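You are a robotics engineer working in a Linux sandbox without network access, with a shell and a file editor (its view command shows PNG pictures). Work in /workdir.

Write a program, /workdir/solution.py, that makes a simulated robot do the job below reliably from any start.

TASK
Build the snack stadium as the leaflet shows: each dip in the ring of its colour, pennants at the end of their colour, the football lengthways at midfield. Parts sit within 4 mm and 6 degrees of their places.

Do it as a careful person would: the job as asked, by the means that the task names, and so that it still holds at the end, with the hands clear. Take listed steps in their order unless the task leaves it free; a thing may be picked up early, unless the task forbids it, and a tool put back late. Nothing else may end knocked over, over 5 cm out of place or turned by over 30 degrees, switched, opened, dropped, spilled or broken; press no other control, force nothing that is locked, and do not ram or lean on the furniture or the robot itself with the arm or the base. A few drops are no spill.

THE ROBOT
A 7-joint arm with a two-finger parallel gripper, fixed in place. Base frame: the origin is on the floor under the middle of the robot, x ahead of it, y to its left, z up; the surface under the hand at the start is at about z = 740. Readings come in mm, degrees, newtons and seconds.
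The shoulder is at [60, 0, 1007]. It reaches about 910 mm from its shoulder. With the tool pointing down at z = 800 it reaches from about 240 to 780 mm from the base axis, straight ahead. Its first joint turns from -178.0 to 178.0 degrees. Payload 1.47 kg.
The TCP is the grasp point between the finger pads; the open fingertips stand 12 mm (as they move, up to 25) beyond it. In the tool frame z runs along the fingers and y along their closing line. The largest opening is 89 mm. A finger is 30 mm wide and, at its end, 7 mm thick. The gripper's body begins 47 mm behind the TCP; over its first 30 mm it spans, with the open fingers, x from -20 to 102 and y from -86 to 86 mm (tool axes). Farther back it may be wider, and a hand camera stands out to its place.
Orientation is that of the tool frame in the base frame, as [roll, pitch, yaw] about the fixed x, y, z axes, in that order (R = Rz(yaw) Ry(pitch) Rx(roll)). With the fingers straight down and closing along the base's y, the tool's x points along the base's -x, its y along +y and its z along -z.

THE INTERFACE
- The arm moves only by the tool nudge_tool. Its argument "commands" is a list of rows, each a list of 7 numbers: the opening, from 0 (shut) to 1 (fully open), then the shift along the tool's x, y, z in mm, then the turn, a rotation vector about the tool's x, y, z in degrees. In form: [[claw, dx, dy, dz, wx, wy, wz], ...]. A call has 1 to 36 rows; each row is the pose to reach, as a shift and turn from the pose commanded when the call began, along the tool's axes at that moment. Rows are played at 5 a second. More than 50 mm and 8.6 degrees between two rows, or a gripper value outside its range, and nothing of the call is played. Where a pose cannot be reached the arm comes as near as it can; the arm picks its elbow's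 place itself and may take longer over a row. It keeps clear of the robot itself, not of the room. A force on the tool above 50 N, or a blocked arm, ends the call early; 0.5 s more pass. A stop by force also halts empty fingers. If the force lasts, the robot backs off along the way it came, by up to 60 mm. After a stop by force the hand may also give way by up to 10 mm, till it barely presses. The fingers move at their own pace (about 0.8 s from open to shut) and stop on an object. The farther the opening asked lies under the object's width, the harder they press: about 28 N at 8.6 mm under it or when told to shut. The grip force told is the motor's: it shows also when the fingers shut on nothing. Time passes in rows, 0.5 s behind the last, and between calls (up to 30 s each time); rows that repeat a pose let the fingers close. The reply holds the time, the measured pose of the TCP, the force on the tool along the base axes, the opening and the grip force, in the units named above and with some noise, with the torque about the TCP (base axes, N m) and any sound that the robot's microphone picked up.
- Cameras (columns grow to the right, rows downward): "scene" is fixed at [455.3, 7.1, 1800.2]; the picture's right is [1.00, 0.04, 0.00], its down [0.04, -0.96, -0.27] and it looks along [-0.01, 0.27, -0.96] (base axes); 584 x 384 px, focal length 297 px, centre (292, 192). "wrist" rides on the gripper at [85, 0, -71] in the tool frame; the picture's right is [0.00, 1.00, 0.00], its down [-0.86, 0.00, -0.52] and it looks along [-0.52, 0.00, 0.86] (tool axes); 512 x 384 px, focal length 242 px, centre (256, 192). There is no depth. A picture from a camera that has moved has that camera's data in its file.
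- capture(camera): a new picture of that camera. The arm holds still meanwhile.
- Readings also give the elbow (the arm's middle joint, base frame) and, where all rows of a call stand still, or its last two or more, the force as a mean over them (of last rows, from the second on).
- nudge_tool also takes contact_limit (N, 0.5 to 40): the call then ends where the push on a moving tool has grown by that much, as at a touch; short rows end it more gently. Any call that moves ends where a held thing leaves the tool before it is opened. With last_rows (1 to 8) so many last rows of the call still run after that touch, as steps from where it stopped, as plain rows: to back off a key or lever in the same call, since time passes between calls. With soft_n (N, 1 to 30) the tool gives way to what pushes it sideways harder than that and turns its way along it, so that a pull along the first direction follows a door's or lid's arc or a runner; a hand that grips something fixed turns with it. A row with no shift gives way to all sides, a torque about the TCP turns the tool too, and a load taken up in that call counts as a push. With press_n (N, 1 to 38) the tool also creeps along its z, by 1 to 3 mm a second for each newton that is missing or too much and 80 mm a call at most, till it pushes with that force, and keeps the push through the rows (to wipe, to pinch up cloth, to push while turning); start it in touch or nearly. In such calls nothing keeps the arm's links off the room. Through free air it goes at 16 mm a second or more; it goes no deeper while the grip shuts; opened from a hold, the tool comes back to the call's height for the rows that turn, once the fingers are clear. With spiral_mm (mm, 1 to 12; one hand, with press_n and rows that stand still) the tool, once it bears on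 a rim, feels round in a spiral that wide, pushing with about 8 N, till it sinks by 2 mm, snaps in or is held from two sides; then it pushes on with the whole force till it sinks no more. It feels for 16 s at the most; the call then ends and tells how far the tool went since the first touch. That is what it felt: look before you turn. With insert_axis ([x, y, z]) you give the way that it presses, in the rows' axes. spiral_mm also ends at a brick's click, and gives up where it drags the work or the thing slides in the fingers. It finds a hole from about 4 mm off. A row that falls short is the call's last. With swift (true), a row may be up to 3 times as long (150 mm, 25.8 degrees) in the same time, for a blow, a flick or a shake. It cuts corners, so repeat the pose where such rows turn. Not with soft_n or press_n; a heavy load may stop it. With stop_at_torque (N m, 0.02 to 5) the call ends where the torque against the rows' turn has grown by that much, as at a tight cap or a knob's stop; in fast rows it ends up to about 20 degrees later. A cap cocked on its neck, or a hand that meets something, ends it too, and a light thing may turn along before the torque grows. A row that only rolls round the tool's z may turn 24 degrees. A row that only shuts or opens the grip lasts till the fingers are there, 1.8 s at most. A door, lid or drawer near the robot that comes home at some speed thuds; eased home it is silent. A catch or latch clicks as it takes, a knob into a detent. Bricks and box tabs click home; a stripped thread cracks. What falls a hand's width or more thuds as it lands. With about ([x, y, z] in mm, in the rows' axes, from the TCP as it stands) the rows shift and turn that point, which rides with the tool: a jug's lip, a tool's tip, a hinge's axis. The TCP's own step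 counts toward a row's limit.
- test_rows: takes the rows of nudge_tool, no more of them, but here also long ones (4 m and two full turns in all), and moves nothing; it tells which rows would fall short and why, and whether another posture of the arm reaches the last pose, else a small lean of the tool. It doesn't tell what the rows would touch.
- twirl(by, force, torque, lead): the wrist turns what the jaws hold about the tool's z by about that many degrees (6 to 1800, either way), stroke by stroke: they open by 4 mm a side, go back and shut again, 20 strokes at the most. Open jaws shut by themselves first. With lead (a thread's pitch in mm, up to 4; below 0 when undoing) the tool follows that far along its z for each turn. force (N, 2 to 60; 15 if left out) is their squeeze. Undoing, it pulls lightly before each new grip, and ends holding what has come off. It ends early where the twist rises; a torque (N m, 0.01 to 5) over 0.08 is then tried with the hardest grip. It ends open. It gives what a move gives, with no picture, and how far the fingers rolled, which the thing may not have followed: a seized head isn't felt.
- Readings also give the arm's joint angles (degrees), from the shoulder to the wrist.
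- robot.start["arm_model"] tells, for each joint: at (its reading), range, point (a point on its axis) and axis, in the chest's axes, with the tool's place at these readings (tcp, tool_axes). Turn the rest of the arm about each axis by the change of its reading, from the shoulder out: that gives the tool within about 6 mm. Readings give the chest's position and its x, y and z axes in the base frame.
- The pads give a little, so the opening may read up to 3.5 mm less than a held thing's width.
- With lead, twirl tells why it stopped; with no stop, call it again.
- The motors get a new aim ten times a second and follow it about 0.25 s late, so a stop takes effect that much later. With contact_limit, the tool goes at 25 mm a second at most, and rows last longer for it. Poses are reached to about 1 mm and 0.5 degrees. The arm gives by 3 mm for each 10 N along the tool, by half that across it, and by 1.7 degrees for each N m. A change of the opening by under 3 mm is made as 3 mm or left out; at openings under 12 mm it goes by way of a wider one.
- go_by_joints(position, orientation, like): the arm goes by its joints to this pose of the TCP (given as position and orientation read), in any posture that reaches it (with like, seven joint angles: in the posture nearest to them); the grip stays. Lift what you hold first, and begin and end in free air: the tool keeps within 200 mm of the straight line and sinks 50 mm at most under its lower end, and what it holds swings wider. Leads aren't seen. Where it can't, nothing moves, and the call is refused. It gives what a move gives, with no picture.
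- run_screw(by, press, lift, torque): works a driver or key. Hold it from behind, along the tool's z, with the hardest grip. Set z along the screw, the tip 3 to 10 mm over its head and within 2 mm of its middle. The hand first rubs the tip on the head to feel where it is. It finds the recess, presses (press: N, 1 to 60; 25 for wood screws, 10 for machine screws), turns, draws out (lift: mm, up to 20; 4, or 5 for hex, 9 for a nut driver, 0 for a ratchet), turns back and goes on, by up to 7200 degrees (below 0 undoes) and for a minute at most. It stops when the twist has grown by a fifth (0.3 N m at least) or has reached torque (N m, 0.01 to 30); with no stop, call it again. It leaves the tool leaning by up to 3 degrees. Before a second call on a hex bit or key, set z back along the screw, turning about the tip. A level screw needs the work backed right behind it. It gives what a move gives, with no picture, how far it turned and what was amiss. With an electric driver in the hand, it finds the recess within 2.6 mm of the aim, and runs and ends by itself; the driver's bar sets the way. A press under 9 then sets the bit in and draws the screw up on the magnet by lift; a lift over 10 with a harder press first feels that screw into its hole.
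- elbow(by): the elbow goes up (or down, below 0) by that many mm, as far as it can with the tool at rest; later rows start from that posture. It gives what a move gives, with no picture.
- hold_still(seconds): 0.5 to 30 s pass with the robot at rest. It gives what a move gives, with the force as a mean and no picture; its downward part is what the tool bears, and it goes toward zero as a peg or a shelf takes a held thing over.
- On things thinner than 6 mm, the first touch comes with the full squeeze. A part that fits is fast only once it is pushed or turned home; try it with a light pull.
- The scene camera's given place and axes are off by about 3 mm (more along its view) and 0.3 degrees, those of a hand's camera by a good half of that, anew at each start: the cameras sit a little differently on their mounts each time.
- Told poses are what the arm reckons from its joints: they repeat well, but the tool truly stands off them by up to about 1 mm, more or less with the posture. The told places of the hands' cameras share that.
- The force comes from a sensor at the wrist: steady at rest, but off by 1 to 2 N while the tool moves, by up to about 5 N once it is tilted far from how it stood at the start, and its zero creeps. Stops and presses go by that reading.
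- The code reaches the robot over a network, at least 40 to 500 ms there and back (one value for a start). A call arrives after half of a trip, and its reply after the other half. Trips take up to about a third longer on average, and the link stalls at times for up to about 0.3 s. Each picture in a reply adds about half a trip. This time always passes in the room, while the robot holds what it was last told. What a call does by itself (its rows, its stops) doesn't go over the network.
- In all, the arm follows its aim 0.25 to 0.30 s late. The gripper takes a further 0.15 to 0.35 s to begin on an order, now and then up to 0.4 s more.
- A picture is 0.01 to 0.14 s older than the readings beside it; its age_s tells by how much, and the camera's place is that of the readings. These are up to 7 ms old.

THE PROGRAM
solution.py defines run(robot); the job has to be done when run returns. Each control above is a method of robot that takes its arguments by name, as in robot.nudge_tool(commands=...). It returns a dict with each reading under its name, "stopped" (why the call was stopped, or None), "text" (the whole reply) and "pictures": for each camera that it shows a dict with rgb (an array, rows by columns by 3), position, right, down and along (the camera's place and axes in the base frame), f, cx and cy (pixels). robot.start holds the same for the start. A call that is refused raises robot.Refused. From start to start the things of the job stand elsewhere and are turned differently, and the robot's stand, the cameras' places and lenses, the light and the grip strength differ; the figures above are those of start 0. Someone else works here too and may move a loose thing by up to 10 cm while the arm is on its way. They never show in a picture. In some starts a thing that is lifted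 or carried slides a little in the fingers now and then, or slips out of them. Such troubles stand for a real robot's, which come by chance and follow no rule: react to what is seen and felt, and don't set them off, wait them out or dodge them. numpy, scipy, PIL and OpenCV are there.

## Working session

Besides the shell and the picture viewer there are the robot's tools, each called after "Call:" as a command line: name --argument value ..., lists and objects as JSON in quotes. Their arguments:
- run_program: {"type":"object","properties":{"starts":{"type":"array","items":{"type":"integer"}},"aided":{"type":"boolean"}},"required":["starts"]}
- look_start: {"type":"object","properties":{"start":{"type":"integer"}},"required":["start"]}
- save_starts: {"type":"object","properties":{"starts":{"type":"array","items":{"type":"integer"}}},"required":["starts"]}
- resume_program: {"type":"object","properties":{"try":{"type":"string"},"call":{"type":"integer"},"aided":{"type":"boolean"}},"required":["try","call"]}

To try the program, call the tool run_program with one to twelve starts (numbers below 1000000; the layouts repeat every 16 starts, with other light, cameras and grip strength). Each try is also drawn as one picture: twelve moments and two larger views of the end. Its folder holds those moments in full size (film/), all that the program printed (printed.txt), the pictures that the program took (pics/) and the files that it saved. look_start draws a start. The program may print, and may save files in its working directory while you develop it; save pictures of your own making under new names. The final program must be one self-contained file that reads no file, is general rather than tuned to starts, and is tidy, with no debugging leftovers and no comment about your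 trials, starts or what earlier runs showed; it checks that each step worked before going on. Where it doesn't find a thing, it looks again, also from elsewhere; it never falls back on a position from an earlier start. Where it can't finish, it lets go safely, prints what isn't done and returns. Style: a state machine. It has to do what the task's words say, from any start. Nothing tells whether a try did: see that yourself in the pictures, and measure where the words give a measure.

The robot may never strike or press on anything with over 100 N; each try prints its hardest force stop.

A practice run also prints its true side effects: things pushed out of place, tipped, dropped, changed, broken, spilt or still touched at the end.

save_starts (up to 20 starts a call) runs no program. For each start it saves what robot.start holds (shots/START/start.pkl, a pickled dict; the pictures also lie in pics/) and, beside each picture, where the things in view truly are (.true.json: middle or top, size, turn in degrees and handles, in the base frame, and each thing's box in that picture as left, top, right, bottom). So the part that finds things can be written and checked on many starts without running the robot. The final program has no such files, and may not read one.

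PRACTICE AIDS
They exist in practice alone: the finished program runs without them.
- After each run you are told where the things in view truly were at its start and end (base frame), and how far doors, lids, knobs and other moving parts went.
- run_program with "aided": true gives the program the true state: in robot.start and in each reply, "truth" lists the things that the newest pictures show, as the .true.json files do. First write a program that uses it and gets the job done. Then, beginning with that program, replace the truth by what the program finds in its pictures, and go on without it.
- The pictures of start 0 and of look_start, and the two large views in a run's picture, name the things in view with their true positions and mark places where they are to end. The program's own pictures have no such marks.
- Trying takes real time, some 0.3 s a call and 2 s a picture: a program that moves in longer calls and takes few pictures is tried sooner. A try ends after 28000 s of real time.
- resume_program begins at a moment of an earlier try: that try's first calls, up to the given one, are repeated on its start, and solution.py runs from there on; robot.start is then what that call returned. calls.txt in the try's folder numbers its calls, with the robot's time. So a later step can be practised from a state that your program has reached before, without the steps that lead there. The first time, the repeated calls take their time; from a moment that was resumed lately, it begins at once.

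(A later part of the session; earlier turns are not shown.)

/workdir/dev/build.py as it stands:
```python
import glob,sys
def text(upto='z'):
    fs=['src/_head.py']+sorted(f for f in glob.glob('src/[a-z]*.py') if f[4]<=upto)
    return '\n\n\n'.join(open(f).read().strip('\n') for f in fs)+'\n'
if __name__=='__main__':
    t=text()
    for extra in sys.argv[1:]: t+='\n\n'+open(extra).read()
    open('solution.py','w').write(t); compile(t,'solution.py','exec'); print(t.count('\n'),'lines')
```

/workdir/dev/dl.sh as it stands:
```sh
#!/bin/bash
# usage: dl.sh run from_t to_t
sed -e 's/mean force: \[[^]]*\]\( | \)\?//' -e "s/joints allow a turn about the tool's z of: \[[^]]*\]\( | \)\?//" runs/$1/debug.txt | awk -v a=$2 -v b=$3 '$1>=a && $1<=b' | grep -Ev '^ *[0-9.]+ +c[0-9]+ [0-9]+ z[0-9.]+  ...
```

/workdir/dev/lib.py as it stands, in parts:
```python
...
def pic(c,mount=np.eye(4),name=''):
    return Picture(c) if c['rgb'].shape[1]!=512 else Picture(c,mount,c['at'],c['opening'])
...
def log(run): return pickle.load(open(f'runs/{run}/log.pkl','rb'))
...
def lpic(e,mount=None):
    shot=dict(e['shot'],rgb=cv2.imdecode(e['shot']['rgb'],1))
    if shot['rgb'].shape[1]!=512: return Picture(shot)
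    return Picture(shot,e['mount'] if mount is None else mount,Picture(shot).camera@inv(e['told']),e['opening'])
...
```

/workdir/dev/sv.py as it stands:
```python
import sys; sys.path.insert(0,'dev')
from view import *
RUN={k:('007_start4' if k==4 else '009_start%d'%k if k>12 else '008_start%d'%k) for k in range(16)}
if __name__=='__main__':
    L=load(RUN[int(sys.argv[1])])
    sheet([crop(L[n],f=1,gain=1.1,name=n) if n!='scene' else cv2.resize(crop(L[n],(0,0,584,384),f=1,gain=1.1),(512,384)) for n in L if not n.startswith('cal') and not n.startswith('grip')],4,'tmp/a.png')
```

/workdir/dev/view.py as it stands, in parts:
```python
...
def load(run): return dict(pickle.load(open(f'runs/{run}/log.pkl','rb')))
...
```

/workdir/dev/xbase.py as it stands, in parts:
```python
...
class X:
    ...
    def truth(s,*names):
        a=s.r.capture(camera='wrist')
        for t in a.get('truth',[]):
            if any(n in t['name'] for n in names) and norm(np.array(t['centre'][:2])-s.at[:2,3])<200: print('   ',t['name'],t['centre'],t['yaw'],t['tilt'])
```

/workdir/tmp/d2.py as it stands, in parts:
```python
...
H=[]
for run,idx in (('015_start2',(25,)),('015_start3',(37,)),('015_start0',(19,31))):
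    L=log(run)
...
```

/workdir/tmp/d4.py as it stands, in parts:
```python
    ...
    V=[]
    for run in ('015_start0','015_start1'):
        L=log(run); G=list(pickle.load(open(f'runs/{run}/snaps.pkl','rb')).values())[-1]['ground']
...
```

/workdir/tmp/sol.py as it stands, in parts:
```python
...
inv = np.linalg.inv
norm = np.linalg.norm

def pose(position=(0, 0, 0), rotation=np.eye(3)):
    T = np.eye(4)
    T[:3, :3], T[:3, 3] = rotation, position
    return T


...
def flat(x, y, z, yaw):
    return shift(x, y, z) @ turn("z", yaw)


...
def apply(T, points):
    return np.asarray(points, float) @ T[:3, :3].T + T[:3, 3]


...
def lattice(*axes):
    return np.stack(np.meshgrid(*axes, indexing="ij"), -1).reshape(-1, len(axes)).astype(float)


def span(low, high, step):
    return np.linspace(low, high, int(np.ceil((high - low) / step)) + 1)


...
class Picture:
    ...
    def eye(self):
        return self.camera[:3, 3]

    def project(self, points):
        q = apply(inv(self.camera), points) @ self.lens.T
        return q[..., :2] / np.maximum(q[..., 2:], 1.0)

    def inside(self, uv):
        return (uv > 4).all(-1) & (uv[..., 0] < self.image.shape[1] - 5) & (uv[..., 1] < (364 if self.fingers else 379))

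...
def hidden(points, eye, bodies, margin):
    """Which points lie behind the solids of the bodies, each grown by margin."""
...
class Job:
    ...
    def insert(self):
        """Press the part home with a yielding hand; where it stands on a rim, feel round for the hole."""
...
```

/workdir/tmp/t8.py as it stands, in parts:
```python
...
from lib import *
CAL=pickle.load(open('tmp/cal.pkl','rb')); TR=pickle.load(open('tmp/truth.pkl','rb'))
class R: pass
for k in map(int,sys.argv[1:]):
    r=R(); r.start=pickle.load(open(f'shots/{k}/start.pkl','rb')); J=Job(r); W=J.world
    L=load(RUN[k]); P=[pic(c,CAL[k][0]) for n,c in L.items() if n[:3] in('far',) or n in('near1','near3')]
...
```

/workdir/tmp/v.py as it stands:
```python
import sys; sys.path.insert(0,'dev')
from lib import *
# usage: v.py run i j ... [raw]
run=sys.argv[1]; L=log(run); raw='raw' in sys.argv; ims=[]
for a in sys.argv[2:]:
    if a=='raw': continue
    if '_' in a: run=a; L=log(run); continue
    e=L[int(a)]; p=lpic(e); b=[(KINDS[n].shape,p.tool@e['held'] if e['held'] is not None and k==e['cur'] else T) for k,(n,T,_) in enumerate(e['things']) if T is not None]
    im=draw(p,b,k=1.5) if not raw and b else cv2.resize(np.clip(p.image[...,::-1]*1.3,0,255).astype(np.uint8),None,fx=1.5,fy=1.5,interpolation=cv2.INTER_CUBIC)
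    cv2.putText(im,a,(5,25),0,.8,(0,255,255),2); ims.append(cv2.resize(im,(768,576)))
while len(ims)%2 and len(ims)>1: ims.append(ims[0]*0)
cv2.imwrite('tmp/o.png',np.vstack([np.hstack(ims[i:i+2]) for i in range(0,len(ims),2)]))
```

```bash
cd /workdir; dev/dl.sh 020_start0 728 9999 | grep -v 'Not done'
```

```text
 728.8    c326 4  z804.0 F[0.0, 0.1, 0.0] M[-0.02, -0.01, 0.01] w25.9 g0 
 731.6    c327 10  z864.5 F[-0.1, -0.1, -0.2] M[0.01, -0.01, -0.01] w25.9 g0 
 731.6 VERIFY call 327
 731.6    pic 8 call 328
 731.6      fit board s0.92 p0.51 n213 [0.19 0.09 0.33 0.01 0.02 0.02]
 731.6      fit long wall s1.00 p0.85 n195 [-0.43 -0.92 -0.06  0.04 -0.   -0.13]
 731.6    placed long wall [-0.34 -0.76 -0.06  0.04 -0.   -0.25] OK
 731.6 CHOOSE call 328
 731.6    the long wall at (0, 110) on the board cost 2.8 grip 0.3 pick 1.2 place 1.4 open 26/26 at [ 7.5  -0.   53.13] pick [ 81. 614. 801. -40.   0. -22.] place [ 47. 554. 805.  88.  -0. -22.] cpu 0.9
 731.6 APPROACH call 329
 738.9    pic 9 call 331
 738.9      fit long wall s1.00 p0.76 n232 [ 0.84 -0.03  0.23 -0.05 -0.03  0.07]
 743.7    pic 10 call 334
 743.7      fit long wall s0.90 p0.66 n184 [-0.26  0.11 -0.03 -0.    0.   -0.15]
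 748.4    pic 11 call 337
 748.4      fit long wall s0.94 p0.52 n116 [-0.   -0.35 -0.01  0.    0.    0.1 ]
 748.4 GRASP call 337
 750.7    c338 4  z801.0 F[-0.1, -0.4, 0.8] M[-0.12, 0.07, 0.03] w6.1 g28 
 752.8    c339 5 co5 z830.9 F[0.1, 0.0, -0.7] M[-0.02, 0.01, 0.0] w6.1 g27 
 752.8 CARRY call 339
 759.2 ALIGN call 340
 759.2    pic 12 call 341
 759.2      held s0.77 n88 [-0.23  0.15  0.25 -0.01 -1.92  0.19] 
 759.2      fit board s1.00 p0.66 n208 [-0.92  0.38 -0.03  0.06  0.02 -0.07]
 759.2      fit tower s0.96 p0.71 n133 [ 0.14 -0.02 -0.02 -0.01  0.03 -0.26]
 759.2      fit tower s0.00 p0.00 n0 [ 0. -0.  0. -0. -0.  0.]
 763.0    pic 13 call 344
 763.0      held s0.75 n84 [-0.32  0.1   0.54 -0.02 -1.45  0.2 ] 
 763.0      fit board s0.99 p0.57 n198 [ 0.08 -0.15  0.11 -0.03  0.03 -0.03]
 763.0      fit tower s0.98 p0.56 n103 [-0.1   0.15  0.01 -0.06 -0.01 -0.17]
 763.0      fit tower s0.00 p0.00 n0 [ 0.  0.  0. -0. -0. -0.]
 763.0 INSERT call 344
 765.2    c345 5  [-0.01 -0.27 82.57 -0.    1.57  0.44] F[ 0.    0.14 -0.5 ] M[0.   0.03 0.  ] w6.1 g28 
 769.5    c346 18 co8 [-0.21 -0.29 74.36  0.    1.47 -0.07] F[-0.07  0.5  -0.1 ] M[ 0.02 -0.05  0.04] w6.1 g28 
 776.3    c347 30 co8 [ 0.61  0.69 69.94  0.1  -0.03 -0.24] F[ 0.    0.29 -1.  ] M[-0.01 -0.01 -0.  ] w6.1 g27 
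 783.5    c348 32 pr8so1 [ 0.87  0.03 -0.61  0.19 -0.33  0.  ] F[0.93 0.31 8.3 ] M[ 0.02  0.01 -0.04] w6.1 g27 
 783.5 RELEASE call 348
 785.8    c349 4  z805.2 F[-0.2, -0.2, 0.1] M[0.0, -0.03, -0.01] w25.9 g0 
 788.6    c350 10  z864.3 F[-0.3, 0.0, 0.0] M[-0.02, -0.05, -0.02] w25.9 g0 
 788.6 VERIFY call 350
 788.6    pic 14 call 351
 788.6      fit board s0.99 p0.63 n208 [ 0.1   0.24  0.2  -0.   -0.05  0.08]
 788.6      fit long wall s0.99 p0.69 n190 [-0.6  -0.64 -0.09  0.02  0.02 -0.17]
 788.6    placed long wall [-0.18 -0.69 -0.09  0.02  0.02 -0.06] OK
 788.6 CHOOSE call 351
 788.6    the short wall at (-150, 0) on the board cost 6.5 grip 1.3 pick 0.2 place 5.1 open 26/26 at [11.89 -0.   57.59] pick [ 84. 644. 805. -43.   0. -15.] place [ 65. 484. 810. -19.   0. -15.] cpu 0.5
 788.6 APPROACH call 352
 795.5    pic 15 call 354
 795.5      fit short wall s1.00 p0.49 n170 [ 0.45  0.11  0.27 -0.04 -0.02  0.04]
 800.1    pic 16 call 357
 800.1      fit short wall s0.96 p0.43 n164 [ 0.18 -0.09 -0.15  0.   -0.   -0.04]
 804.7    pic 17 call 360
 804.7      fit short wall s0.91 p0.40 n115 [-0.16 -0.19 -0.07 -0.    0.01  0.11]
 804.7 GRASP call 360
 807.2    c361 4  z805.3 F[0.1, 0.2, -0.1] M[-0.04, 0.02, 0.0] w6.1 g27 
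 809.2    c362 5 co5 z835.4 F[0.0, 0.1, -0.7] M[-0.02, -0.01, -0.01] w6.1 g27 
 809.2 CARRY call 362
 813.6 ALIGN call 363
 813.6    pic 18 call 364
 813.6      held s0.74 n82 [ 0.38  0.12  0.08 -0.01 -1.29  0.12] 
 813.6      fit board s1.00 p0.67 n228 [-0.04 -0.39 -0.37  0.04 -0.01 -0.02]
 813.6      fit tower s0.00 p0.68 n0 [ 0. -0.  0.  0. -0. -0.]
 813.6      fit tower s0.68 p0.69 n106 [-0.07 -0.22 -0.01  0.02 -0.02  0.85]
 817.5    pic 19 call 367
 817.5      held s0.65 n79 [-0.51  0.1   0.6  -0.01 -0.71  0.14] 
 817.5      fit board s1.00 p0.84 n197 [ 0.04 -0.08 -0.24 -0.01  0.   -0.02]
 817.5      fit tower s0.00 p0.77 n0 [ 0. -0.  0. -0.  0. -0.]
 817.5      fit tower s0.61 p0.74 n133 [-0.07 -0.3  -0.02  0.04 -0.    0.85]
 817.5 INSERT call 367
 819.7    c368 5  [-0.73 -0.13 82.29  0.08  2.41  0.23] F[ 0.28 -0.   -0.4 ] M[-0.02  0.05  0.01] w6.1 g26 
 824.0    c369 18 co8 [-0.14 -0.21 74.39  0.08  2.41  0.23] F[ 0.42  0.14 -0.3 ] M[-0.03  0.07  0.  ] w6.1 g27 
 830.8    c370 30 co8 [ 0.17  0.8  69.61  0.08  0.31 -0.17] F[ 0.07 -0.35 -0.4 ] M[0.01 0.03 0.03] w6.1 g27 
 838.0    c371 32 pr8so1 [ 0.64  0.2  -0.03 -0.4   0.11  0.  ] F[-0.03  0.21  7.7 ] M[0.01 0.03 0.02] w6.1 g27 
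 838.0 RELEASE call 371
 840.5    c372 4  z809.2 F[0.1, 0.4, 0.2] M[-0.08, 0.02, 0.0] w25.9 g0 
 843.1    c373 9  z863.0 F[0.2, 0.1, -0.3] M[-0.01, 0.04, 0.01] w25.9 g0 
 843.1 VERIFY call 373
 843.1    pic 20 call 374
 843.1      fit board s0.99 p0.69 n164 [-0.2  -0.37  0.22 -0.04 -0.    0.02]
 843.1      fit short wall s0.98 p0.38 n168 [-0.02 -0.17 -0.06  0.01  0.02 -0.13]
 843.1    placed short wall [-0.11 -0.23 -0.06  0.01  0.02 -0.23] OK
 843.1 CHOOSE call 374
 843.1    the scoreboard at (0, 110) on the board cost 2.3 grip 0.7 pick 1.3 place 0.4 open 42/42 at [ 0.  0. 56.] pick [ 15. 580. 796. -66.   0.   0.] place [ 46. 554. 852.  89.  -0.  -0.] cpu 0.3
 843.1 APPROACH call 375
 849.9    pic 21 call 377
 849.9      fit scoreboard s0.79 p0.77 n155 [ 0.63  1.79 -0.24 -0.01  0.01  1.98]
 855.4    pic 22 call 380
 855.4      fit scoreboard s0.62 p0.42 n155 [-0.33  0.11 -0.09 -0.01 -0.01  0.07]
 859.9    pic 23 call 383
 859.9      fit scoreboard s0.88 p0.35 n155 [ 0.45  0.18 -0.65 -0.01 -0.02 -0.04]
 859.9 GRASP call 383
 862.5    c384 4  z795.7 F[0.5, 0.4, 0.0] M[-0.04, 0.04, 0.0] w22.1 g28 
 864.6    c385 5 co5 z826.0 F[0.2, 0.2, -0.8] M[-0.04, 0.04, 0.01] w22.1 g28 
 864.6 CARRY call 385
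 875.3 ALIGN call 387
 875.3    pic 24 call 388
 875.3      held s0.81 n125 [-0.53  0.06 -0.51 -0.06 -0.13  0.12] 
 875.3      fit board s0.98 p0.53 n150 [-3.77 -1.68  0.11  0.05  0.05  0.03]
 875.3      fit long wall s1.00 p0.57 n110 [-0.    0.07 -0.01 -0.01  0.    0.14]
 879.9    pic 25 call 391
 879.9      held s0.76 n125 [-0.56  0.07 -0.47 -0.07 -0.2   0.12] 
 879.9      fit board s0.99 p0.57 n128 [-0.05 -0.16  0.19 -0.01 -0.    0.01]
 879.9      fit long wall s0.95 p0.46 n50 [-0.    0.   -0.02 -0.    0.01 -0.06]
 879.9 INSERT call 391
 882.3    c392 6  [ 0.07  0.18 17.02 -0.09 -0.15  0.37] F[-0.21 -0.35 -0.6 ] M[ 0.06 -0.02  0.01] w22.1 g28 
 885.7    c393 13 pr8so1 [-0.09  1.   -1.98  0.21 -0.15  0.27] F[-0.28 -0.46  6.9 ] M[ 0.02 -0.01  0.04] w22.1 g28 
 885.7 RELEASE call 393
 888.2    c394 4  z851.4 F[0.2, 0.1, 0.0] M[-0.02, 0.04, 0.0] w41.9 g0 
 890.8    c395 9  z897.4 F[0.1, 0.1, 0.1] M[-0.02, 0.0, 0.0] w41.9 g0 
 890.8 VERIFY call 395
 890.8    pic 26 call 396
 890.8      fit board s0.99 p0.68 n128 [ 0.06  0.07 -0.11  0.   -0.01 -0.  ]
 890.8      fit scoreboard s0.72 p0.84 n150 [ 0.32 -0.34 -0.23  0.04 -0.03 -0.13]
 890.8    placed scoreboard [ 0.32 -0.98 -0.23  0.04 -0.03 -0.13] OK
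 890.8 CHOOSE call 396
 890.8    the blue pennant at (-150, -110) on the board cost 2.2 grip 0.0 pick 1.9 place 0.3 open 26/32 at [ 0.  0. 79.] pick [ 22. 631. 825.  26.  -0.  -0.] place [ 71. 371. 883.  64.  -0.  -0.] cpu 1.0
 890.8 APPROACH call 397
 898.3    pic 27 call 399
 898.3      fit blue pennant s0.93 p0.32 n177 [ 2.26  2.09  0.08  0.   -0.   -1.4 ]
 902.0    pic 28 call 402
 902.0      fit blue pennant s0.93 p0.36 n175 [-0.11 -0.12 -0.04  0.01  0.   -0.04]
 907.0    pic 29 call 405
 907.0      fit blue pennant s0.87 p0.43 n172 [-0.97  0.11 -0.13 -0.01 -0.   -0.04]
 907.0 GRASP call 405
 909.8    c406 4  z825.5 F[0.0, 0.1, 0.1] M[-0.03, 0.01, 0.01] w12.2 g28 
 911.9    c407 5 co5 z855.5 F[0.2, 0.2, -0.2] M[-0.04, 0.03, 0.0] w12.2 g28 
 911.9 CARRY call 407
 918.3 ALIGN call 408
 918.3    pic 30 call 409
 918.3      held s0.74 n139 [ 0.74  0.15 -0.69 -0.04  1.31  0.07] 
 918.3      fit board s0.96 p0.56 n159 [-0.98 -1.79 -0.28 -0.03  0.   -0.13]
 918.3      fit tower s0.82 p0.75 n319 [-0.21 -0.77  0.06  0.12 -0.04  1.49]
 922.2    pic 31 call 412
 922.2      held s0.82 n139 [ 0.85  0.15 -0.84 -0.04  1.15  0.1 ] 
 922.2      fit board s0.94 p0.53 n142 [ 0.32 -0.13  0.12 -0.    0.01  0.05]
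 922.2      fit tower s0.76 p0.74 n294 [ 0.04  0.21 -0.    0.02 -0.02  0.58]
 922.2 INSERT call 412
 924.6    c413 6  [ 0.38 -0.41 25.22 -0.16  0.01  0.13] F[-0.   -0.42 -0.2 ] M[0.06 0.01 0.  ] w12.2 g28 
 928.5    c414 16 pr8so1 [ 0.23  0.25 -2.08  0.44  0.31  0.13] F[-0.28  0.53  7.8 ] M[0.06 0.04 0.  ] w12.2 g28 
 928.5 RELEASE call 414
 930.9    c415 4  z881.5 F[0.1, 0.2, 0.1] M[-0.05, 0.02, 0.0] w32.3 g0 
 933.6    c416 10  z940.4 F[0.3, 0.3, -0.2] M[-0.06, 0.04, 0.0] w32.6 g0 
 933.6 VERIFY call 416
 933.6    pic 32 call 417
 933.6      fit board s0.86 p0.46 n191 [ 0.03  0.27 -0.12 -0.    0.01  0.06]
 933.6      fit blue pennant s0.90 p0.57 n177 [ 1.51 -0.67 -0.02  0.05  0.03  0.  ]
 933.6    placed blue pennant [ 0.84 -0.53 -0.02  0.05  0.03  0.  ] OK
 933.6 CHOOSE call 417
 933.6    the orange pennant at (150, -110) on the board cost 2.2 grip 0.0 pick 1.9 place 0.3 open 26/32 at [ 0.  0. 79.] pick [ 18. 649. 825.  28.  -0.  -0.] place [ 23. 361. 883. -67.   0.   0.] cpu 0.6
 933.6 APPROACH call 418
 941.1    pic 33 call 420
 941.1      fit orange pennant s0.91 p0.76 n176 [ 0.98 -0.12  0.16  0.02  0.   -0.51]
 944.9    pic 34 call 423
 944.9      fit orange pennant s0.93 p0.66 n183 [-0.13  0.03 -0.   -0.   -0.   -0.06]
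 949.8    pic 35 call 426
 949.8      fit orange pennant s0.90 p0.50 n175 [-0.71  0.27 -0.09 -0.    0.   -0.02]
 949.8 GRASP call 426
 952.6    c427 4  z825.3 F[0.2, 0.4, -0.1] M[-0.08, 0.03, 0.01] w12.2 g28 
 954.7    c428 5 co5 z855.2 F[0.0, 0.5, -0.3] M[-0.09, -0.01, 0.01] w12.2 g28 
 954.7 CARRY call 428
 961.1 ALIGN call 429
 961.1    pic 36 call 430
 961.1      held s0.89 n136 [ 0.63  0.12 -1.49 -0.04  1.   -0.21] 
 961.1      fit board s0.87 p0.73 n156 [-0.37 -2.14 -0.18 -0.02 -0.01  0.3 ]
 961.1      fit tower s0.87 p0.82 n317 [ 0.33  0.39  0.05 -0.09 -0.01 -0.11]
 965.0    pic 37 call 433
 965.0      held s0.91 n135 [ 0.62  0.12 -1.47 -0.05  1.25 -0.2 ] 
 965.0      fit board s0.97 p0.45 n142 [ 0.43 -0.01 -0.03 -0.02 -0.02 -0.1 ]
 965.0      fit tower s0.81 p0.79 n288 [ 0.1  -0.09 -0.   -0.01  0.01  0.16]
 965.0 INSERT call 433
 967.4    c434 6  [-0.1   0.1  24.74 -0.02  0.13 -0.03] F[ 0.    0.28 -0.3 ] M[-0.04 -0.01  0.  ] w12.2 g28 
 971.3    c435 16 pr8so1 [ 0.59 -0.29 -2.16 -0.22  0.03 -0.03] F[-0.7  -0.39  7.5 ] M[-0.09  0.01  0.  ] w12.2 g28 
 971.3 RELEASE call 435
 973.7    c436 4  z881.2 F[0.3, 0.4, 0.1] M[-0.07, 0.04, 0.01] w32.3 g0 
 976.5    c437 10  z939.8 F[0.4, 0.4, -0.2] M[-0.08, 0.06, 0.0] w32.3 g0 
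 976.5 VERIFY call 437
 976.5    pic 38 call 438
 976.5      fit board s0.91 p0.49 n196 [-0.42 -0.09  0.26  0.01  0.01  0.08]
 976.5      fit orange pennant s0.91 p0.83 n176 [ 1.2   0.68  0.03 -0.04  0.01  0.11]
 976.5    placed orange pennant [ 0.66  0.75  0.03 -0.04  0.01  0.11] OK
 976.5 CHOOSE call 438
 976.5    test: would fall short: row 35, 36 (row 35: joint 7 at its end (1 is at the shoulder); short by 5.0 mm and 69.0 degrees; another posture of the arm reaches the last pose)
 976.5    the orange pennant at (150, 110) on the board cost 2.8 grip 0.6 pick 1.9 place 0.3 open 26/32 at [-2.08 -0.   78.82] pick [ 12. 691. 825.  34.  -0. -10.] place [ 31. 571. 884. -76.   0. -10.] cpu 0.5
 976.5 APPROACH call 440
 983.7    pic 39 call 442
 983.7      fit orange pennant s0.90 p0.64 n176 [ 0.2  -0.67  0.33  0.    0.   -0.61]
 987.2    pic 40 call 445
 987.2      fit orange pennant s0.94 p0.54 n180 [ 0.12 -0.21 -0.01 -0.02  0.   -0.05]
 992.1    pic 41 call 448
 992.1      fit orange pennant s0.88 p0.49 n178 [-0.51  0.14 -0.2   0.02 -0.    0.02]
 992.1 GRASP call 448
 994.5    c449 4  z824.7 F[0.1, 0.3, 0.1] M[-0.06, 0.01, 0.0] w12.2 g28 
 996.5    c450 5 co5 z854.6 F[0.0, 0.4, -0.2] M[-0.06, 0.01, -0.01] w12.2 g28 
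 996.5 CARRY call 450
1002.9 ALIGN call 451
1002.9    pic 42 call 452
1002.9      held s0.87 n136 [ 0.31  0.09 -1.63 -0.02  1.42 -0.26] 
1002.9      fit board s0.85 p0.53 n171 [-0.41  0.85 -0.12  0.07  0.02 -0.14]
1002.9      fit tower s0.78 p0.82 n219 [-0.11  0.05 -0.02 -0.01  0.01 -0.57]
1006.9    pic 43 call 455
1006.9      held s0.84 n135 [ 0.12  0.1  -1.02 -0.02  0.64 -0.28] 
1006.9      fit board s0.95 p0.52 n140 [ 0.78 -0.14 -0.   -0.02  0.03 -0.11]
1006.9      fit tower s0.86 p0.74 n215 [ 0.19  0.9   0.07 -0.15 -0.01 -0.2 ]
1006.9 INSERT call 455
1009.2    c456 6  [-0.58  0.83 24.1   0.11  0.07 -0.08] F[-0.21  0.49 -0.3 ] M[-0.08 -0.04 -0.01] w12.2 g28 
1013.2    c457 16 pr8so1 [-0.52  1.61 21.7  -0.09 -0.03 -0.02] F[-0.22 -0.17  8.2 ] M[-0.11 -0.01 -0.01] w12.2 g28 
1020.4    c458 10 pr10sp4 [ 2.04 -1.09 -3.48  0.31 -0.03 -0.15] F[-0.07  0.5   0.1 ] M[-0.07 -0.03  0.  ] w12.2 g28 the tool went since the first touch: [-0.3, -3.9, -25.2] | stopped in row 10: it sank and bears again, or is held 
1020.4 RELEASE call 458
1022.5    c459 4  z880.2 F[0.2, 0.4, -0.2] M[-0.08, 0.02, -0.01] w32.3 g0 
1025.3    c460 10  z945.6 F[0.3, 0.4, -0.3] M[-0.07, 0.03, -0.01] w32.6 g0 
1025.3 VERIFY call 460
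1025.3    pic 44 call 461
1025.3      fit board s0.92 p0.51 n184 [-0.32  0.51  0.24 -0.   -0.02 -0.04]
1025.3      fit orange pennant s0.94 p0.86 n174 [ 1.87 -0.19  0.   -0.05  0.02  0.35]
1025.3    placed orange pennant [ 0.46  0.24  0.   -0.05  0.02  0.35] OK
1025.3 CHOOSE call 461
1025.3    test: would fall short: row 35, 36 (row 35: joint 7 at its end (1 is at the shoulder); short by 6.0 mm and 73.0 degrees; another posture of the arm reaches the last pose)
1025.3    test: would fall short: row 35, 36 (row 35: joint 7 at its end (1 is at the shoulder); short by 6.0 mm and 73.0 degrees; another posture of the arm reaches the last pose)
1025.3    test: would fall short: row 35, 36 (row 35: joint 7 at its end (1 is at the shoulder); short by 5.0 mm and 73.0 degrees; another posture of the arm reaches the last pose)
1025.3    test: would fall short: row 35, 36 (row 35: joint 7 at its end (1 is at the shoulder); short by 6.0 mm and 73.0 degrees; another posture of the arm reaches the last pose)
1025.3    test: would fall short: row 35, 36 (row 35: joint 7 at its end (1 is at the shoulder); short by 6.0 mm and 73.0 degrees; another posture of the arm reaches the last pose)
1025.3    test: would fall short: row 35, 36 (row 35: joint 7 at its end (1 is at the shoulder); short by 4.0 mm and 73.0 degrees; another posture of the arm reaches the last pose)
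1025.3    test: would fall short: row 35, 36 (row 35: joint 7 at its end (1 is at the shoulder); short by 5.0 mm and 73.0 degrees; another posture of the arm reaches the last pose)
1025.3    test: would fall short: row 35, 36 (row 35: joint 7 at its end (1 is at the shoulder); short by 5.0 mm and 73.0 degrees; another posture of the arm reaches the last pose)
1025.3    test: would fall short: row 35, 36 (row 35: joint 7 at its end (1 is at the shoulder); short by 4.0 mm and 73.0 degrees; another posture of the arm reaches the last pose)
1025.3    test: would fall short: row 35, 36 (row 35: joint 7 at its end (1 is at the shoulder); short by 5.0 mm and 74.0 degrees; another posture of the arm reaches the last pose)
1025.3    test: would fall short: row 35, 36 (row 35: joint 7 at its end (1 is at the shoulder); short by 5.0 mm and 73.0 degrees; another posture of the arm reaches the last pose)
1025.3    test: would fall short: row 35, 36 (row 35: joint 7 at its end (1 is at the shoulder); short by 6.0 mm and 74.0 degrees; another posture of the arm reaches the last pose)
1025.3    the blue pennant at (-150, 110) on the board cost 5.5 grip 1.5 pick 3.5 place 0.4 open 32/32 at [ 0.  0. 79.] pick [  15.  670.  825. -150.   -0.    0.] place [  61.  578.  884. -106.    0.    0.] cpu 1.2
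1025.3 APPROACH call 474
1035.0    pic 45 call 476
1035.0      fit blue pennant s0.84 p0.32 n167 [-0.13 -0.2   0.12 -0.02  0.01  0.63]
1038.5    pic 46 call 479
1038.5      fit blue pennant s0.86 p0.29 n165 [-0.26 -0.14 -0.03  0.   -0.    0.29]
1043.2    pic 47 call 482
1043.2      fit blue pennant s0.83 p0.14 n155 [-0.03  0.11 -0.19 -0.03 -0.   -0.14]
1043.2 GRASP call 482
1045.7    c483 4  z824.8 F[0.1, 0.4, -0.1] M[-0.04, 0.03, 0.0] w12.2 g28 
1047.7    c484 5 co5 z855.8 F[0.2, 0.3, -0.1] M[-0.05, 0.04, 0.0] w12.2 g28 
1047.7 CARRY call 484
1054.2 ALIGN call 485
1054.2    pic 48 call 486
1054.2      held s0.89 n116 [ 0.19  0.07 -0.44 -0.03  0.45 -0.04] 
1054.2      fit board s1.00 p0.65 n77 [-0.81 -1.59  0.1   0.    0.01  0.22]
1054.2      fit tower s0.87 p0.78 n242 [ 0.11  0.08 -0.05  0.02 -0.01  0.85]
1058.0    pic 49 call 489
1058.0      held s0.91 n114 [ 1.17  0.11  0.01 -0.04  1.21  0.02] 
1058.0      fit board s0.99 p0.56 n72 [ 0.24 -0.02 -0.05  0.   -0.   -0.01]
1058.0      fit tower s0.85 p0.72 n226 [ 0.07  0.11 -0.06 -0.01  0.02 -0.02]
1058.0 INSERT call 489
1060.3    c490 6  [-0.04 -0.24 24.97 -0.11  0.12  0.17] F[-0.07 -0.49 -0.2 ] M[ 0.08 -0.    0.01] w12.2 g28 
1064.3    c491 16 pr8so1 [ 0.93  0.61 -3.12 -0.01 -0.38  0.27] F[ 0.78 -0.53  6.6 ] M[0.04 0.04 0.01] w12.2 g28 
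1064.3 RELEASE call 491
1066.7    c492 4  z881.3 F[0.1, 0.3, 0.0] M[-0.07, 0.0, 0.0] w32.3 g0 
1069.4    c493 10  z939.0 F[0.3, 0.2, 0.1] M[-0.03, 0.04, 0.0] w32.6 g0 
1069.4 VERIFY call 493
1069.4    pic 50 call 494
1069.4      fit board s0.99 p0.65 n72 [-0.29  0.04 -0.01 -0.    0.   -0.06]
1069.4      fit blue pennant s0.95 p0.41 n166 [-2.22 -0.48 -0.13 -0.04 -0.07  0.13]
1069.4    placed blue pennant [-2.04 -0.38 -0.13 -0.04 -0.07  0.13] OK
1069.4 CHOOSE call 494
1069.4 INSPECT call 494
1075.2    pic 51 call 497
1080.5    pic 52 call 499
1085.7    pic 53 call 501
1090.8    pic 54 call 503
1090.8      fit board s1.00 p0.65 n579 [ 0.4   0.24 -1.29 -0.01 -0.02  0.07]
1090.8      fit long wall s0.97 p0.86 n1173 [-0.    0.49  1.35  0.21 -0.12  0.08]
1090.8      fit long wall s0.92 p0.80 n913 [ 0.05 -2.4   1.66 -2.46 -0.01 -0.18]
1090.8      fit short wall s0.95 p0.52 n695 [-0.    1.67 -0.72  0.29  0.07  0.08]
1090.8      fit short wall s0.95 p0.83 n688 [-0.   -0.72  0.81 -0.49  0.   -0.06]
1090.8      fit goal post s0.84 p0.80 n1125 [ 0.01  0.05  1.18 -0.28  0.3   0.13]
1090.8      fit goal post s0.75 p0.24 n1115 [-0.14 -0.31  0.31  0.07 -0.35 -0.58]
1090.8      fit scoreboard s0.77 p0.78 n652 [ 1.28 -1.12 -0.42 -0.79  0.06 -0.03]
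1090.8      fit blue pennant s0.71 p0.58 n378 [ 1.54 -0.64 -1.25 -0.16  0.33  0.18]
1090.8      fit orange pennant s0.78 p0.74 n297 [-1.25 -0.23 -1.17 -0.15 -0.1   0.49]
1090.8      fit orange pennant s0.77 p0.58 n363 [-0.63  0.31 -1.52  0.13  0.01 -0.36]
1090.8      fit blue pennant s0.73 p0.84 n292 [-1.06 -0.21 -0.7   0.19 -0.39 -0.18]
1090.8      fit tower s0.82 p0.79 n644 [ 0.4   0.81  0.48 -0.06  0.08 -2.27]
1090.8      fit tower s0.77 p0.70 n825 [ 0.75  0.47  0.29 -0.14  0.3  -1.62]
1090.8      fit tower s0.76 p0.63 n830 [ 0.23 -1.88  0.31  0.17  0.04  0.47]
1090.8      fit tower s0.83 p0.73 n673 [ 0.21 -0.79 -0.04  0.1  -0.19 -0.22]
1090.8      fit football s0.97 p0.81 n224 [-0.44 -0.14  1.53  0.01 -0.04 -0.22]
1090.8      fit red dip s0.69 p0.79 n633 [ 0.33 -0.5   0.01  0.16 -0.22 -0.13]
1090.8      fit green dip s0.71 p0.74 n642 [ 0.52 -0.03  0.08  0.16  0.34  0.22]
1090.8      fit yellow dip s0.77 p0.79 n649 [ 0.04  0.04 -0.08 -0.   -0.01  0.07]
1090.8      fit white dip s0.82 p0.79 n657 [ 0.79 -0.27  1.21 -0.4  -0.65 -0.08]
1090.8    final long wall [1.4 0.3]
1090.8    final long wall [3.4 2.4]
1090.8    final short wall [1.6 0.4]
1090.8    final short wall [0.9 0.5]
1090.8    final goal post [1.2 0.5]
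1090.8    final goal post [0.7 0.6]
1090.8    final scoreboard [2.7 0.8]
1090.8    final blue pennant [1.8 0.5]
1090.8    final orange pennant [1.4 0.6]
1090.8    final orange pennant [1.6 0.1]
1090.8    final blue pennant [1.1 0.5]
1090.8    final tower [0.5 0.2]
1090.8    final tower [0.9 0.6]
1090.8    final tower [0.6 0.5]
1090.8    final tower [0.4 0.4]
1090.8    final football [2.7 0.9]
1090.8    final red dip [0.6 0.3]
1090.8    final green dip [0.8 0.4]
1090.8    final yellow dip [0.5 0. ]
1090.8    final white dip [1.6 0.8]
1090.8 FINISH call 503
1095.8 !! The snack stadium is built.
```

```bash
cd /workdir; cp -r src tmp/src_020; ls runs/020_start0 runs/020_start0/film; python tmp/v.py 020_start0 51 52 53 54 raw
```

```text
runs/020_start0:
calls.txt
debug.txt
film
film.png
log.pkl
pics
printed.txt
snaps.pkl
solution.py

runs/020_start0/film:
00_637s.png
01_670s.png
02_706s.png
03_744s.png
04_783s.png
05_831s.png
06_875s.png
07_922s.png
08_971s.png
09_1023s.png
10_1081s.png
11_1096s.png
```

View /workdir/tmp/o.png

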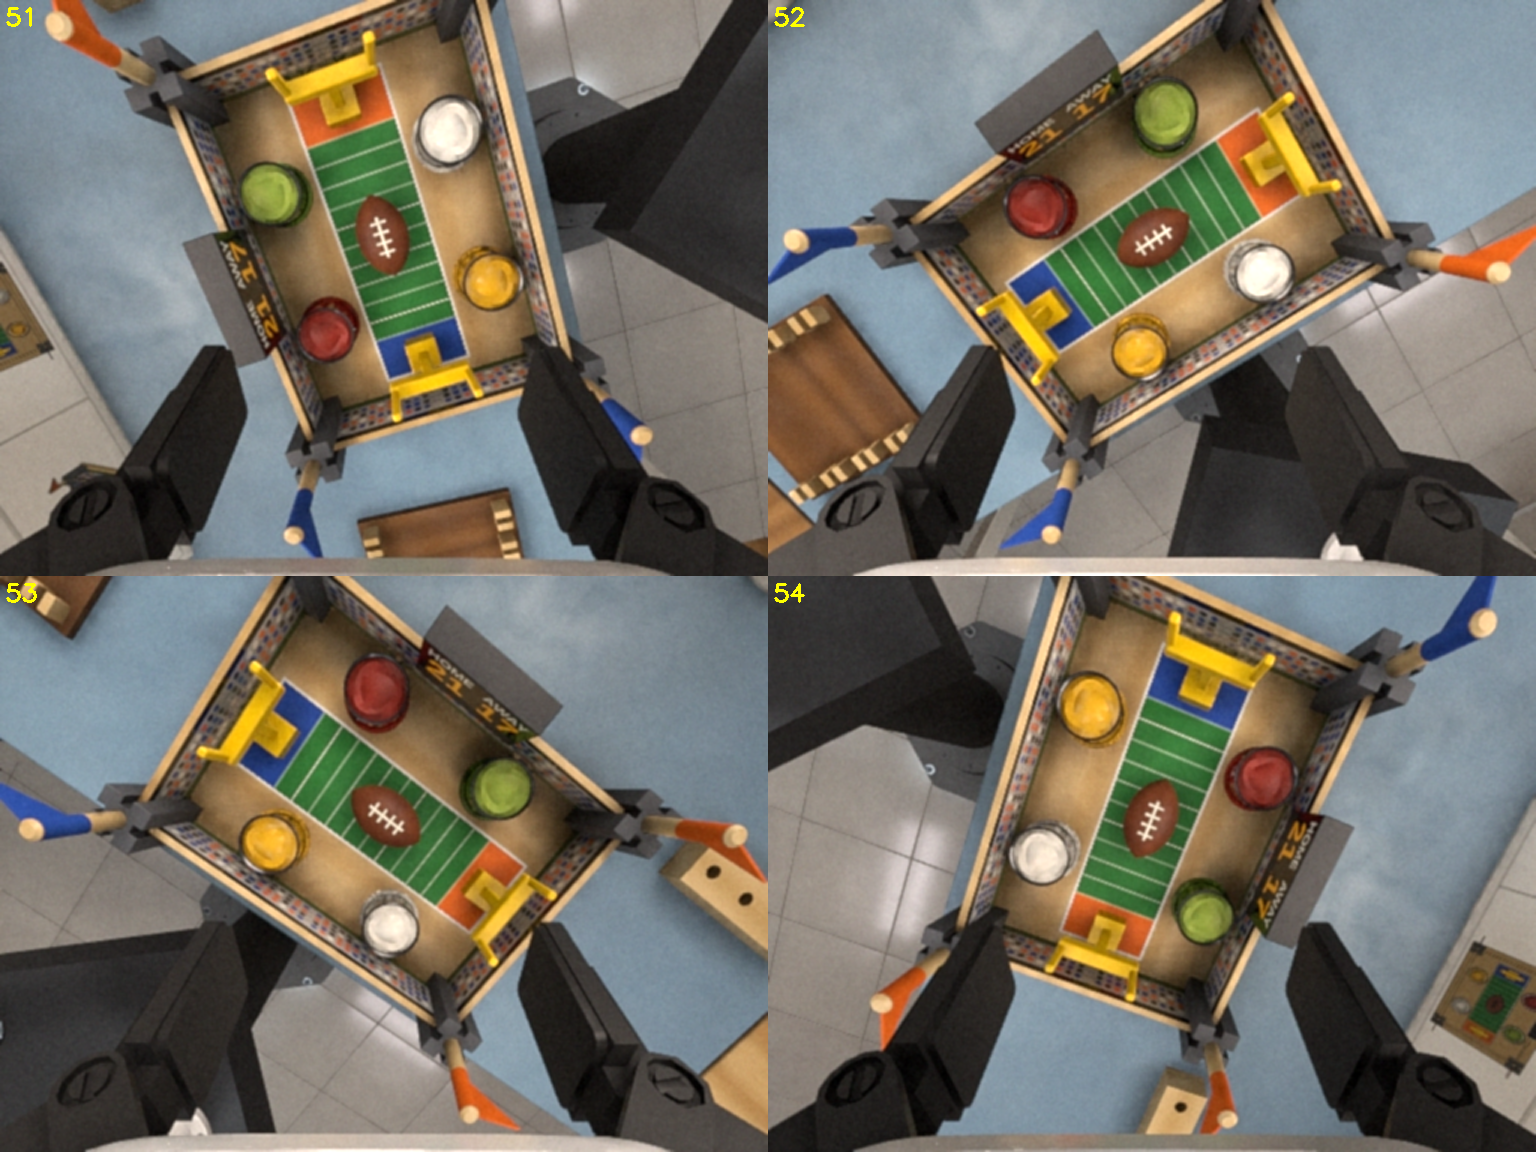

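View /workdir/runs/020_start0/film.png

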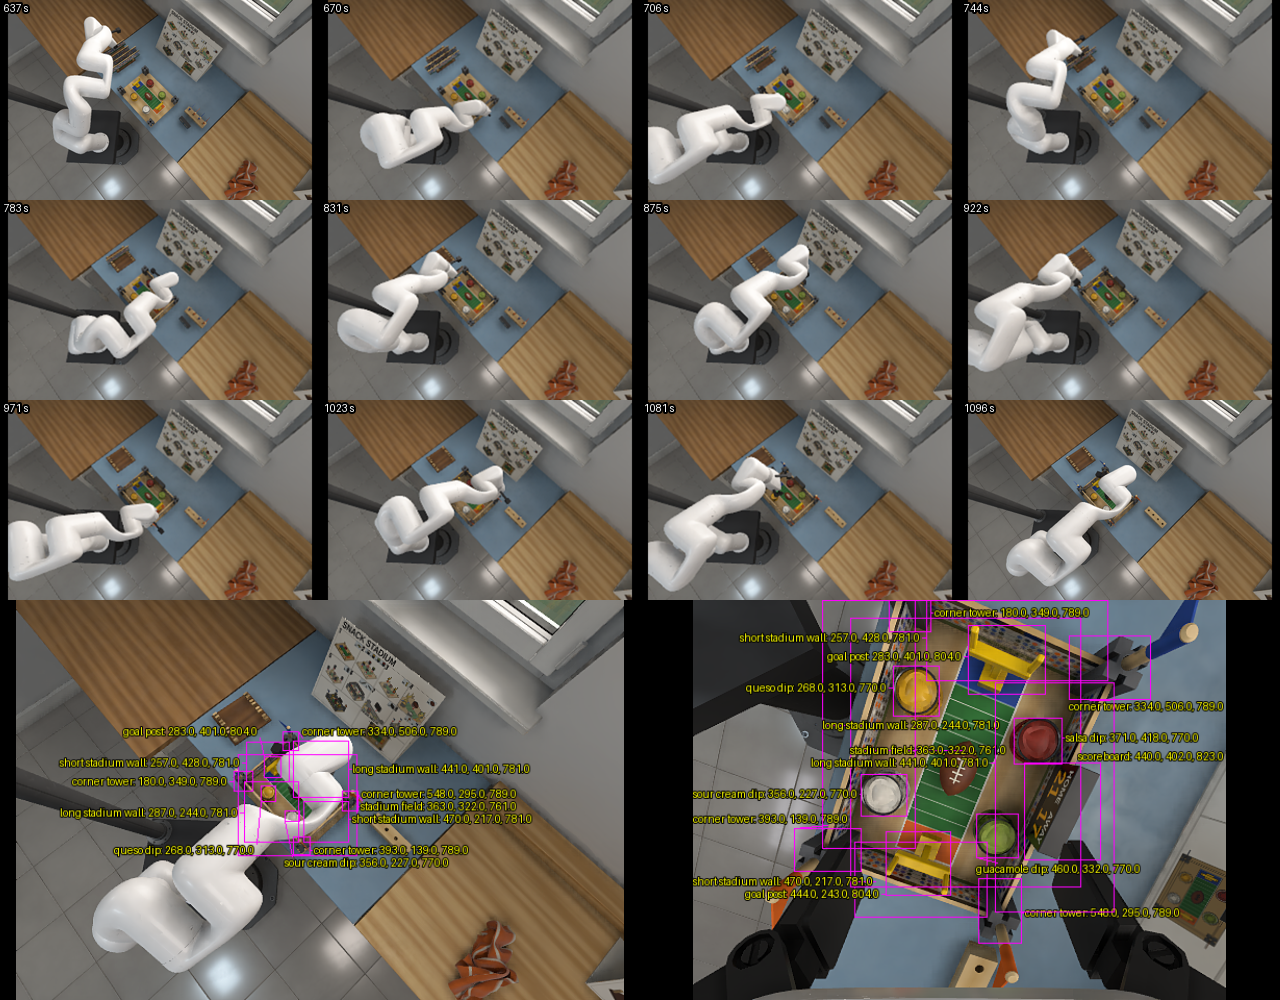

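```bash
cd /workdir; cat > tmp/f1.py <<'E'
import sys; sys.path.insert(0,'dev')
from lib import *
def rect(p,T,o,u,v,w,h,k):
    g=np.zeros((4,3)); g[:3,0]=T[:3,:3]@u/k; g[:3,1]=T[:3,:3]@v/k; g[:3,2]=apply(T,o); g[3,2]=1
    return np.clip(cv2.warpPerspective(p.image,p.lens@inv(p.camera)[:3]@g,(int(w*k),int(h*k)),flags=cv2.INTER_CUBIC|cv2.WARP_INVERSE_MAP)[...,::-1]*1.6,0,255).astype(np.uint8)
rows=[]
for run in ('015_start0','015_start1','015_start2','015_start3'):
    L=log(run); row=[]
    for name,hx,hy,h in (('scoreboard',45,11,54),('short wall',98,3,58)):
        for s in (1,-1):
            best=None
            for e in L+(log('020_start0') if run=='015_start0' else []):
                for k,(n,T,_) in enumerate(e['things']):
                    if n==name and T is not None and not(e['held'] is not None and k==e['cur']):
                        shot=dict(e['shot'],rgb=np.zeros((384,512,3),np.uint8)); cam=pose(shot['position'],np.c_[shot['right'],shot['down'],shot['along']])
                        q=apply(inv(cam),apply(T,(0,0,h/2))); eye=apply(inv(T),cam[:3,3])
                        if q[2]>50 and abs(q[0]/q[2])<.8 and -.6<q[1]/q[2]<.2:
                            sc=s*eye[1]/norm(eye)**2
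                            if best is None or sc>best[0]: best=(sc,e,T)
            _,e,T=best; row.append(cv2.resize(rect(lpic(e),T,(s*hx,s*hy,h),np.array([-s,0,0]),np.array([0,0,-1]),2*hx,h,3),(270 if hx<50 else 450,150)))
    rows.append(np.hstack(row))
B=[]
for k in range(16):
    S=pickle.load(open(f'shots/{k}/start.pkl','rb')); import json
    t=[x for x in json.load(open([f for f in __import__('glob').glob(f'shots/{k}/**/*scene*.true.json',recursive=True)][0])) if 'field' in x['name']] if 0 else None
    Lk=load(RUN[k]); tr=pickle.load(open('tmp/truth.pkl','rb'))[k]
    b=[x for x in (tr.values() if isinstance(tr,dict) else tr) if 'field' in x['name']][0]; T=flat(*b['centre'][:2],752,b['yaw'])
    P=[pic(c) for n,c in Lk.items() if n!='scene']; p=max(P,key=lambda p:p.inside(p.project(apply(T,lattice(span(-160,160,20),span(-120,120,20),[0])))).mean()-.3*hidden(apply(T,lattice(span(-160,160,20),span(-120,120,20),[0])),p.eye,p.fingers,0).mean()-1e-4*norm(p.eye-T[:3,3]))
    B.append(cv2.resize(rect(p,T,(-180,140,0),np.array([1,0,0]),np.array([0,-1,0]),360,280,1)//4*3,(180,140)))
cv2.imwrite('tmp/o.png',np.vstack(rows+[np.hstack(B[:8]),np.hstack(B[8:])]))
E
python tmp/f1.py
```

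```text
Traceback (most recent call last):
  File "/workdir/tmp/f1.py", line 20, in <module>
    _,e,T=best; row.append(cv2.resize(rect(lpic(e),T,(s*hx,s*hy,h),np.array([-s,0,0]),np.array([0,0,-1]),2*hx,h,3),(270 if hx<50 else 450,150)))
    ^^^^^
TypeError: cannot unpack non-iterable NoneType object
```

View /workdir/tmp/o.png

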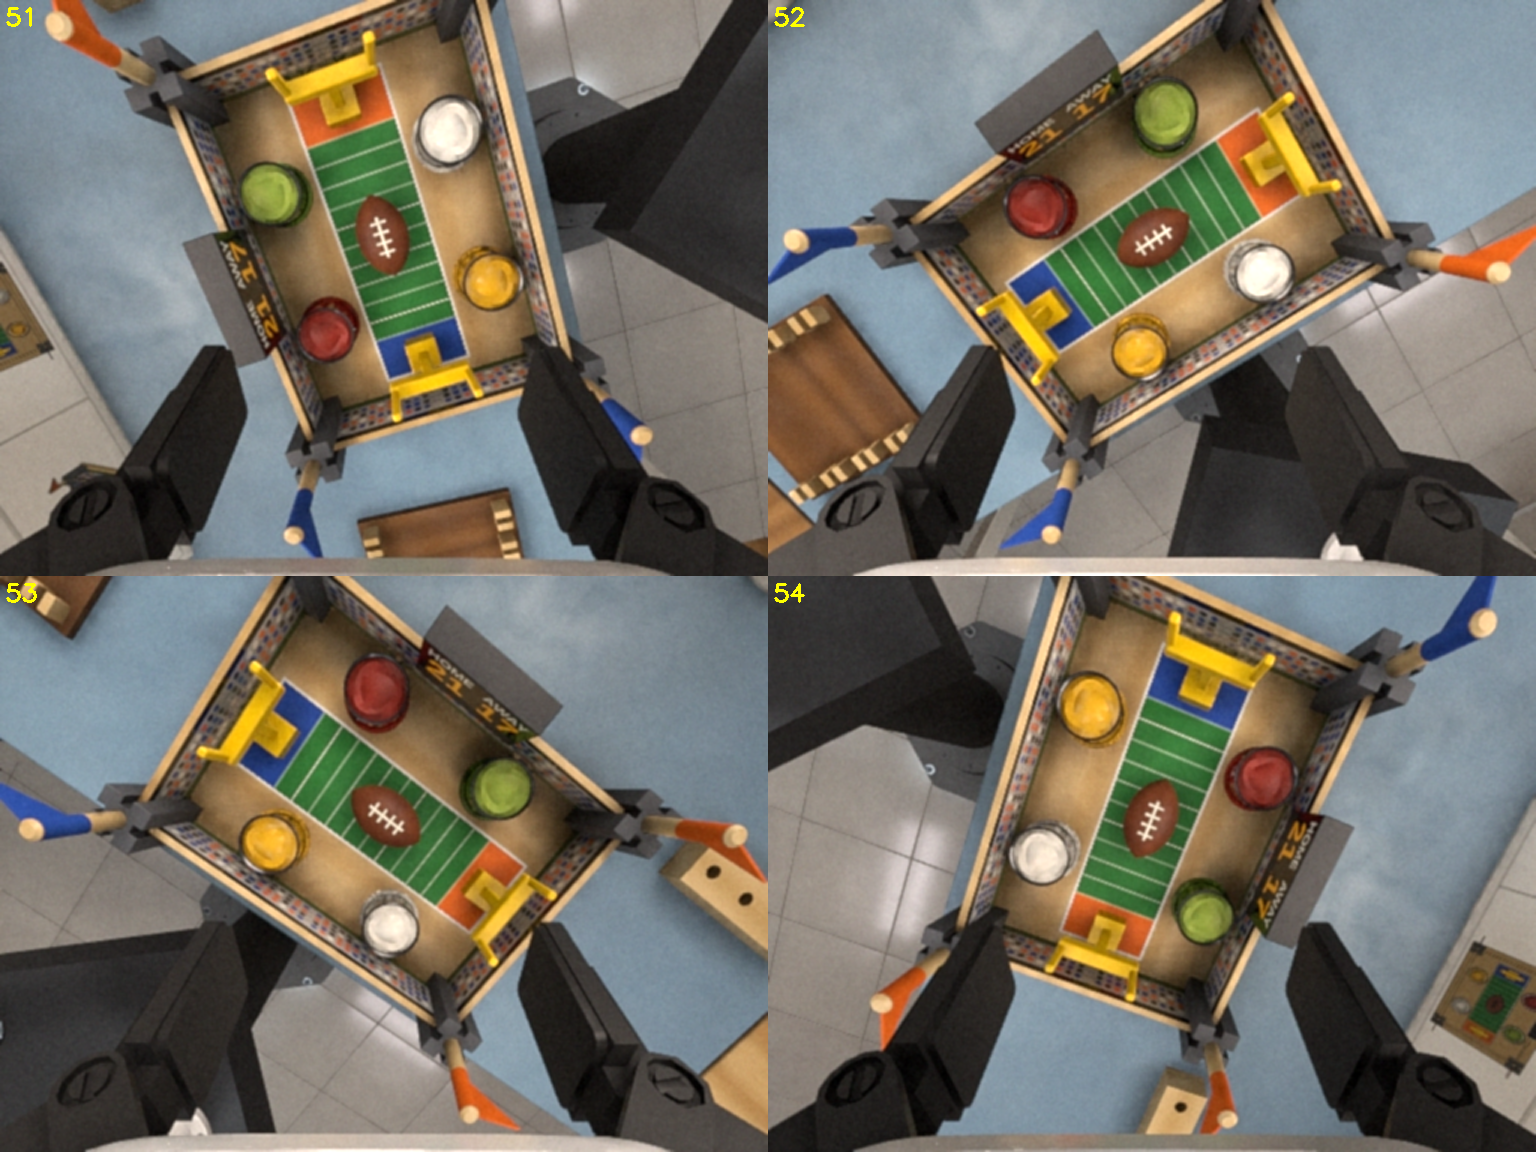

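```bash
cd /workdir; sed -i "s/for run in ('015_start0','015_start1','015_start2','015_start3'):/for run in ('015_start0','015_start1'):/" tmp/f1.py; rm tmp/o.png; python tmp/f1.py && echo ok
```

```text
ok
```

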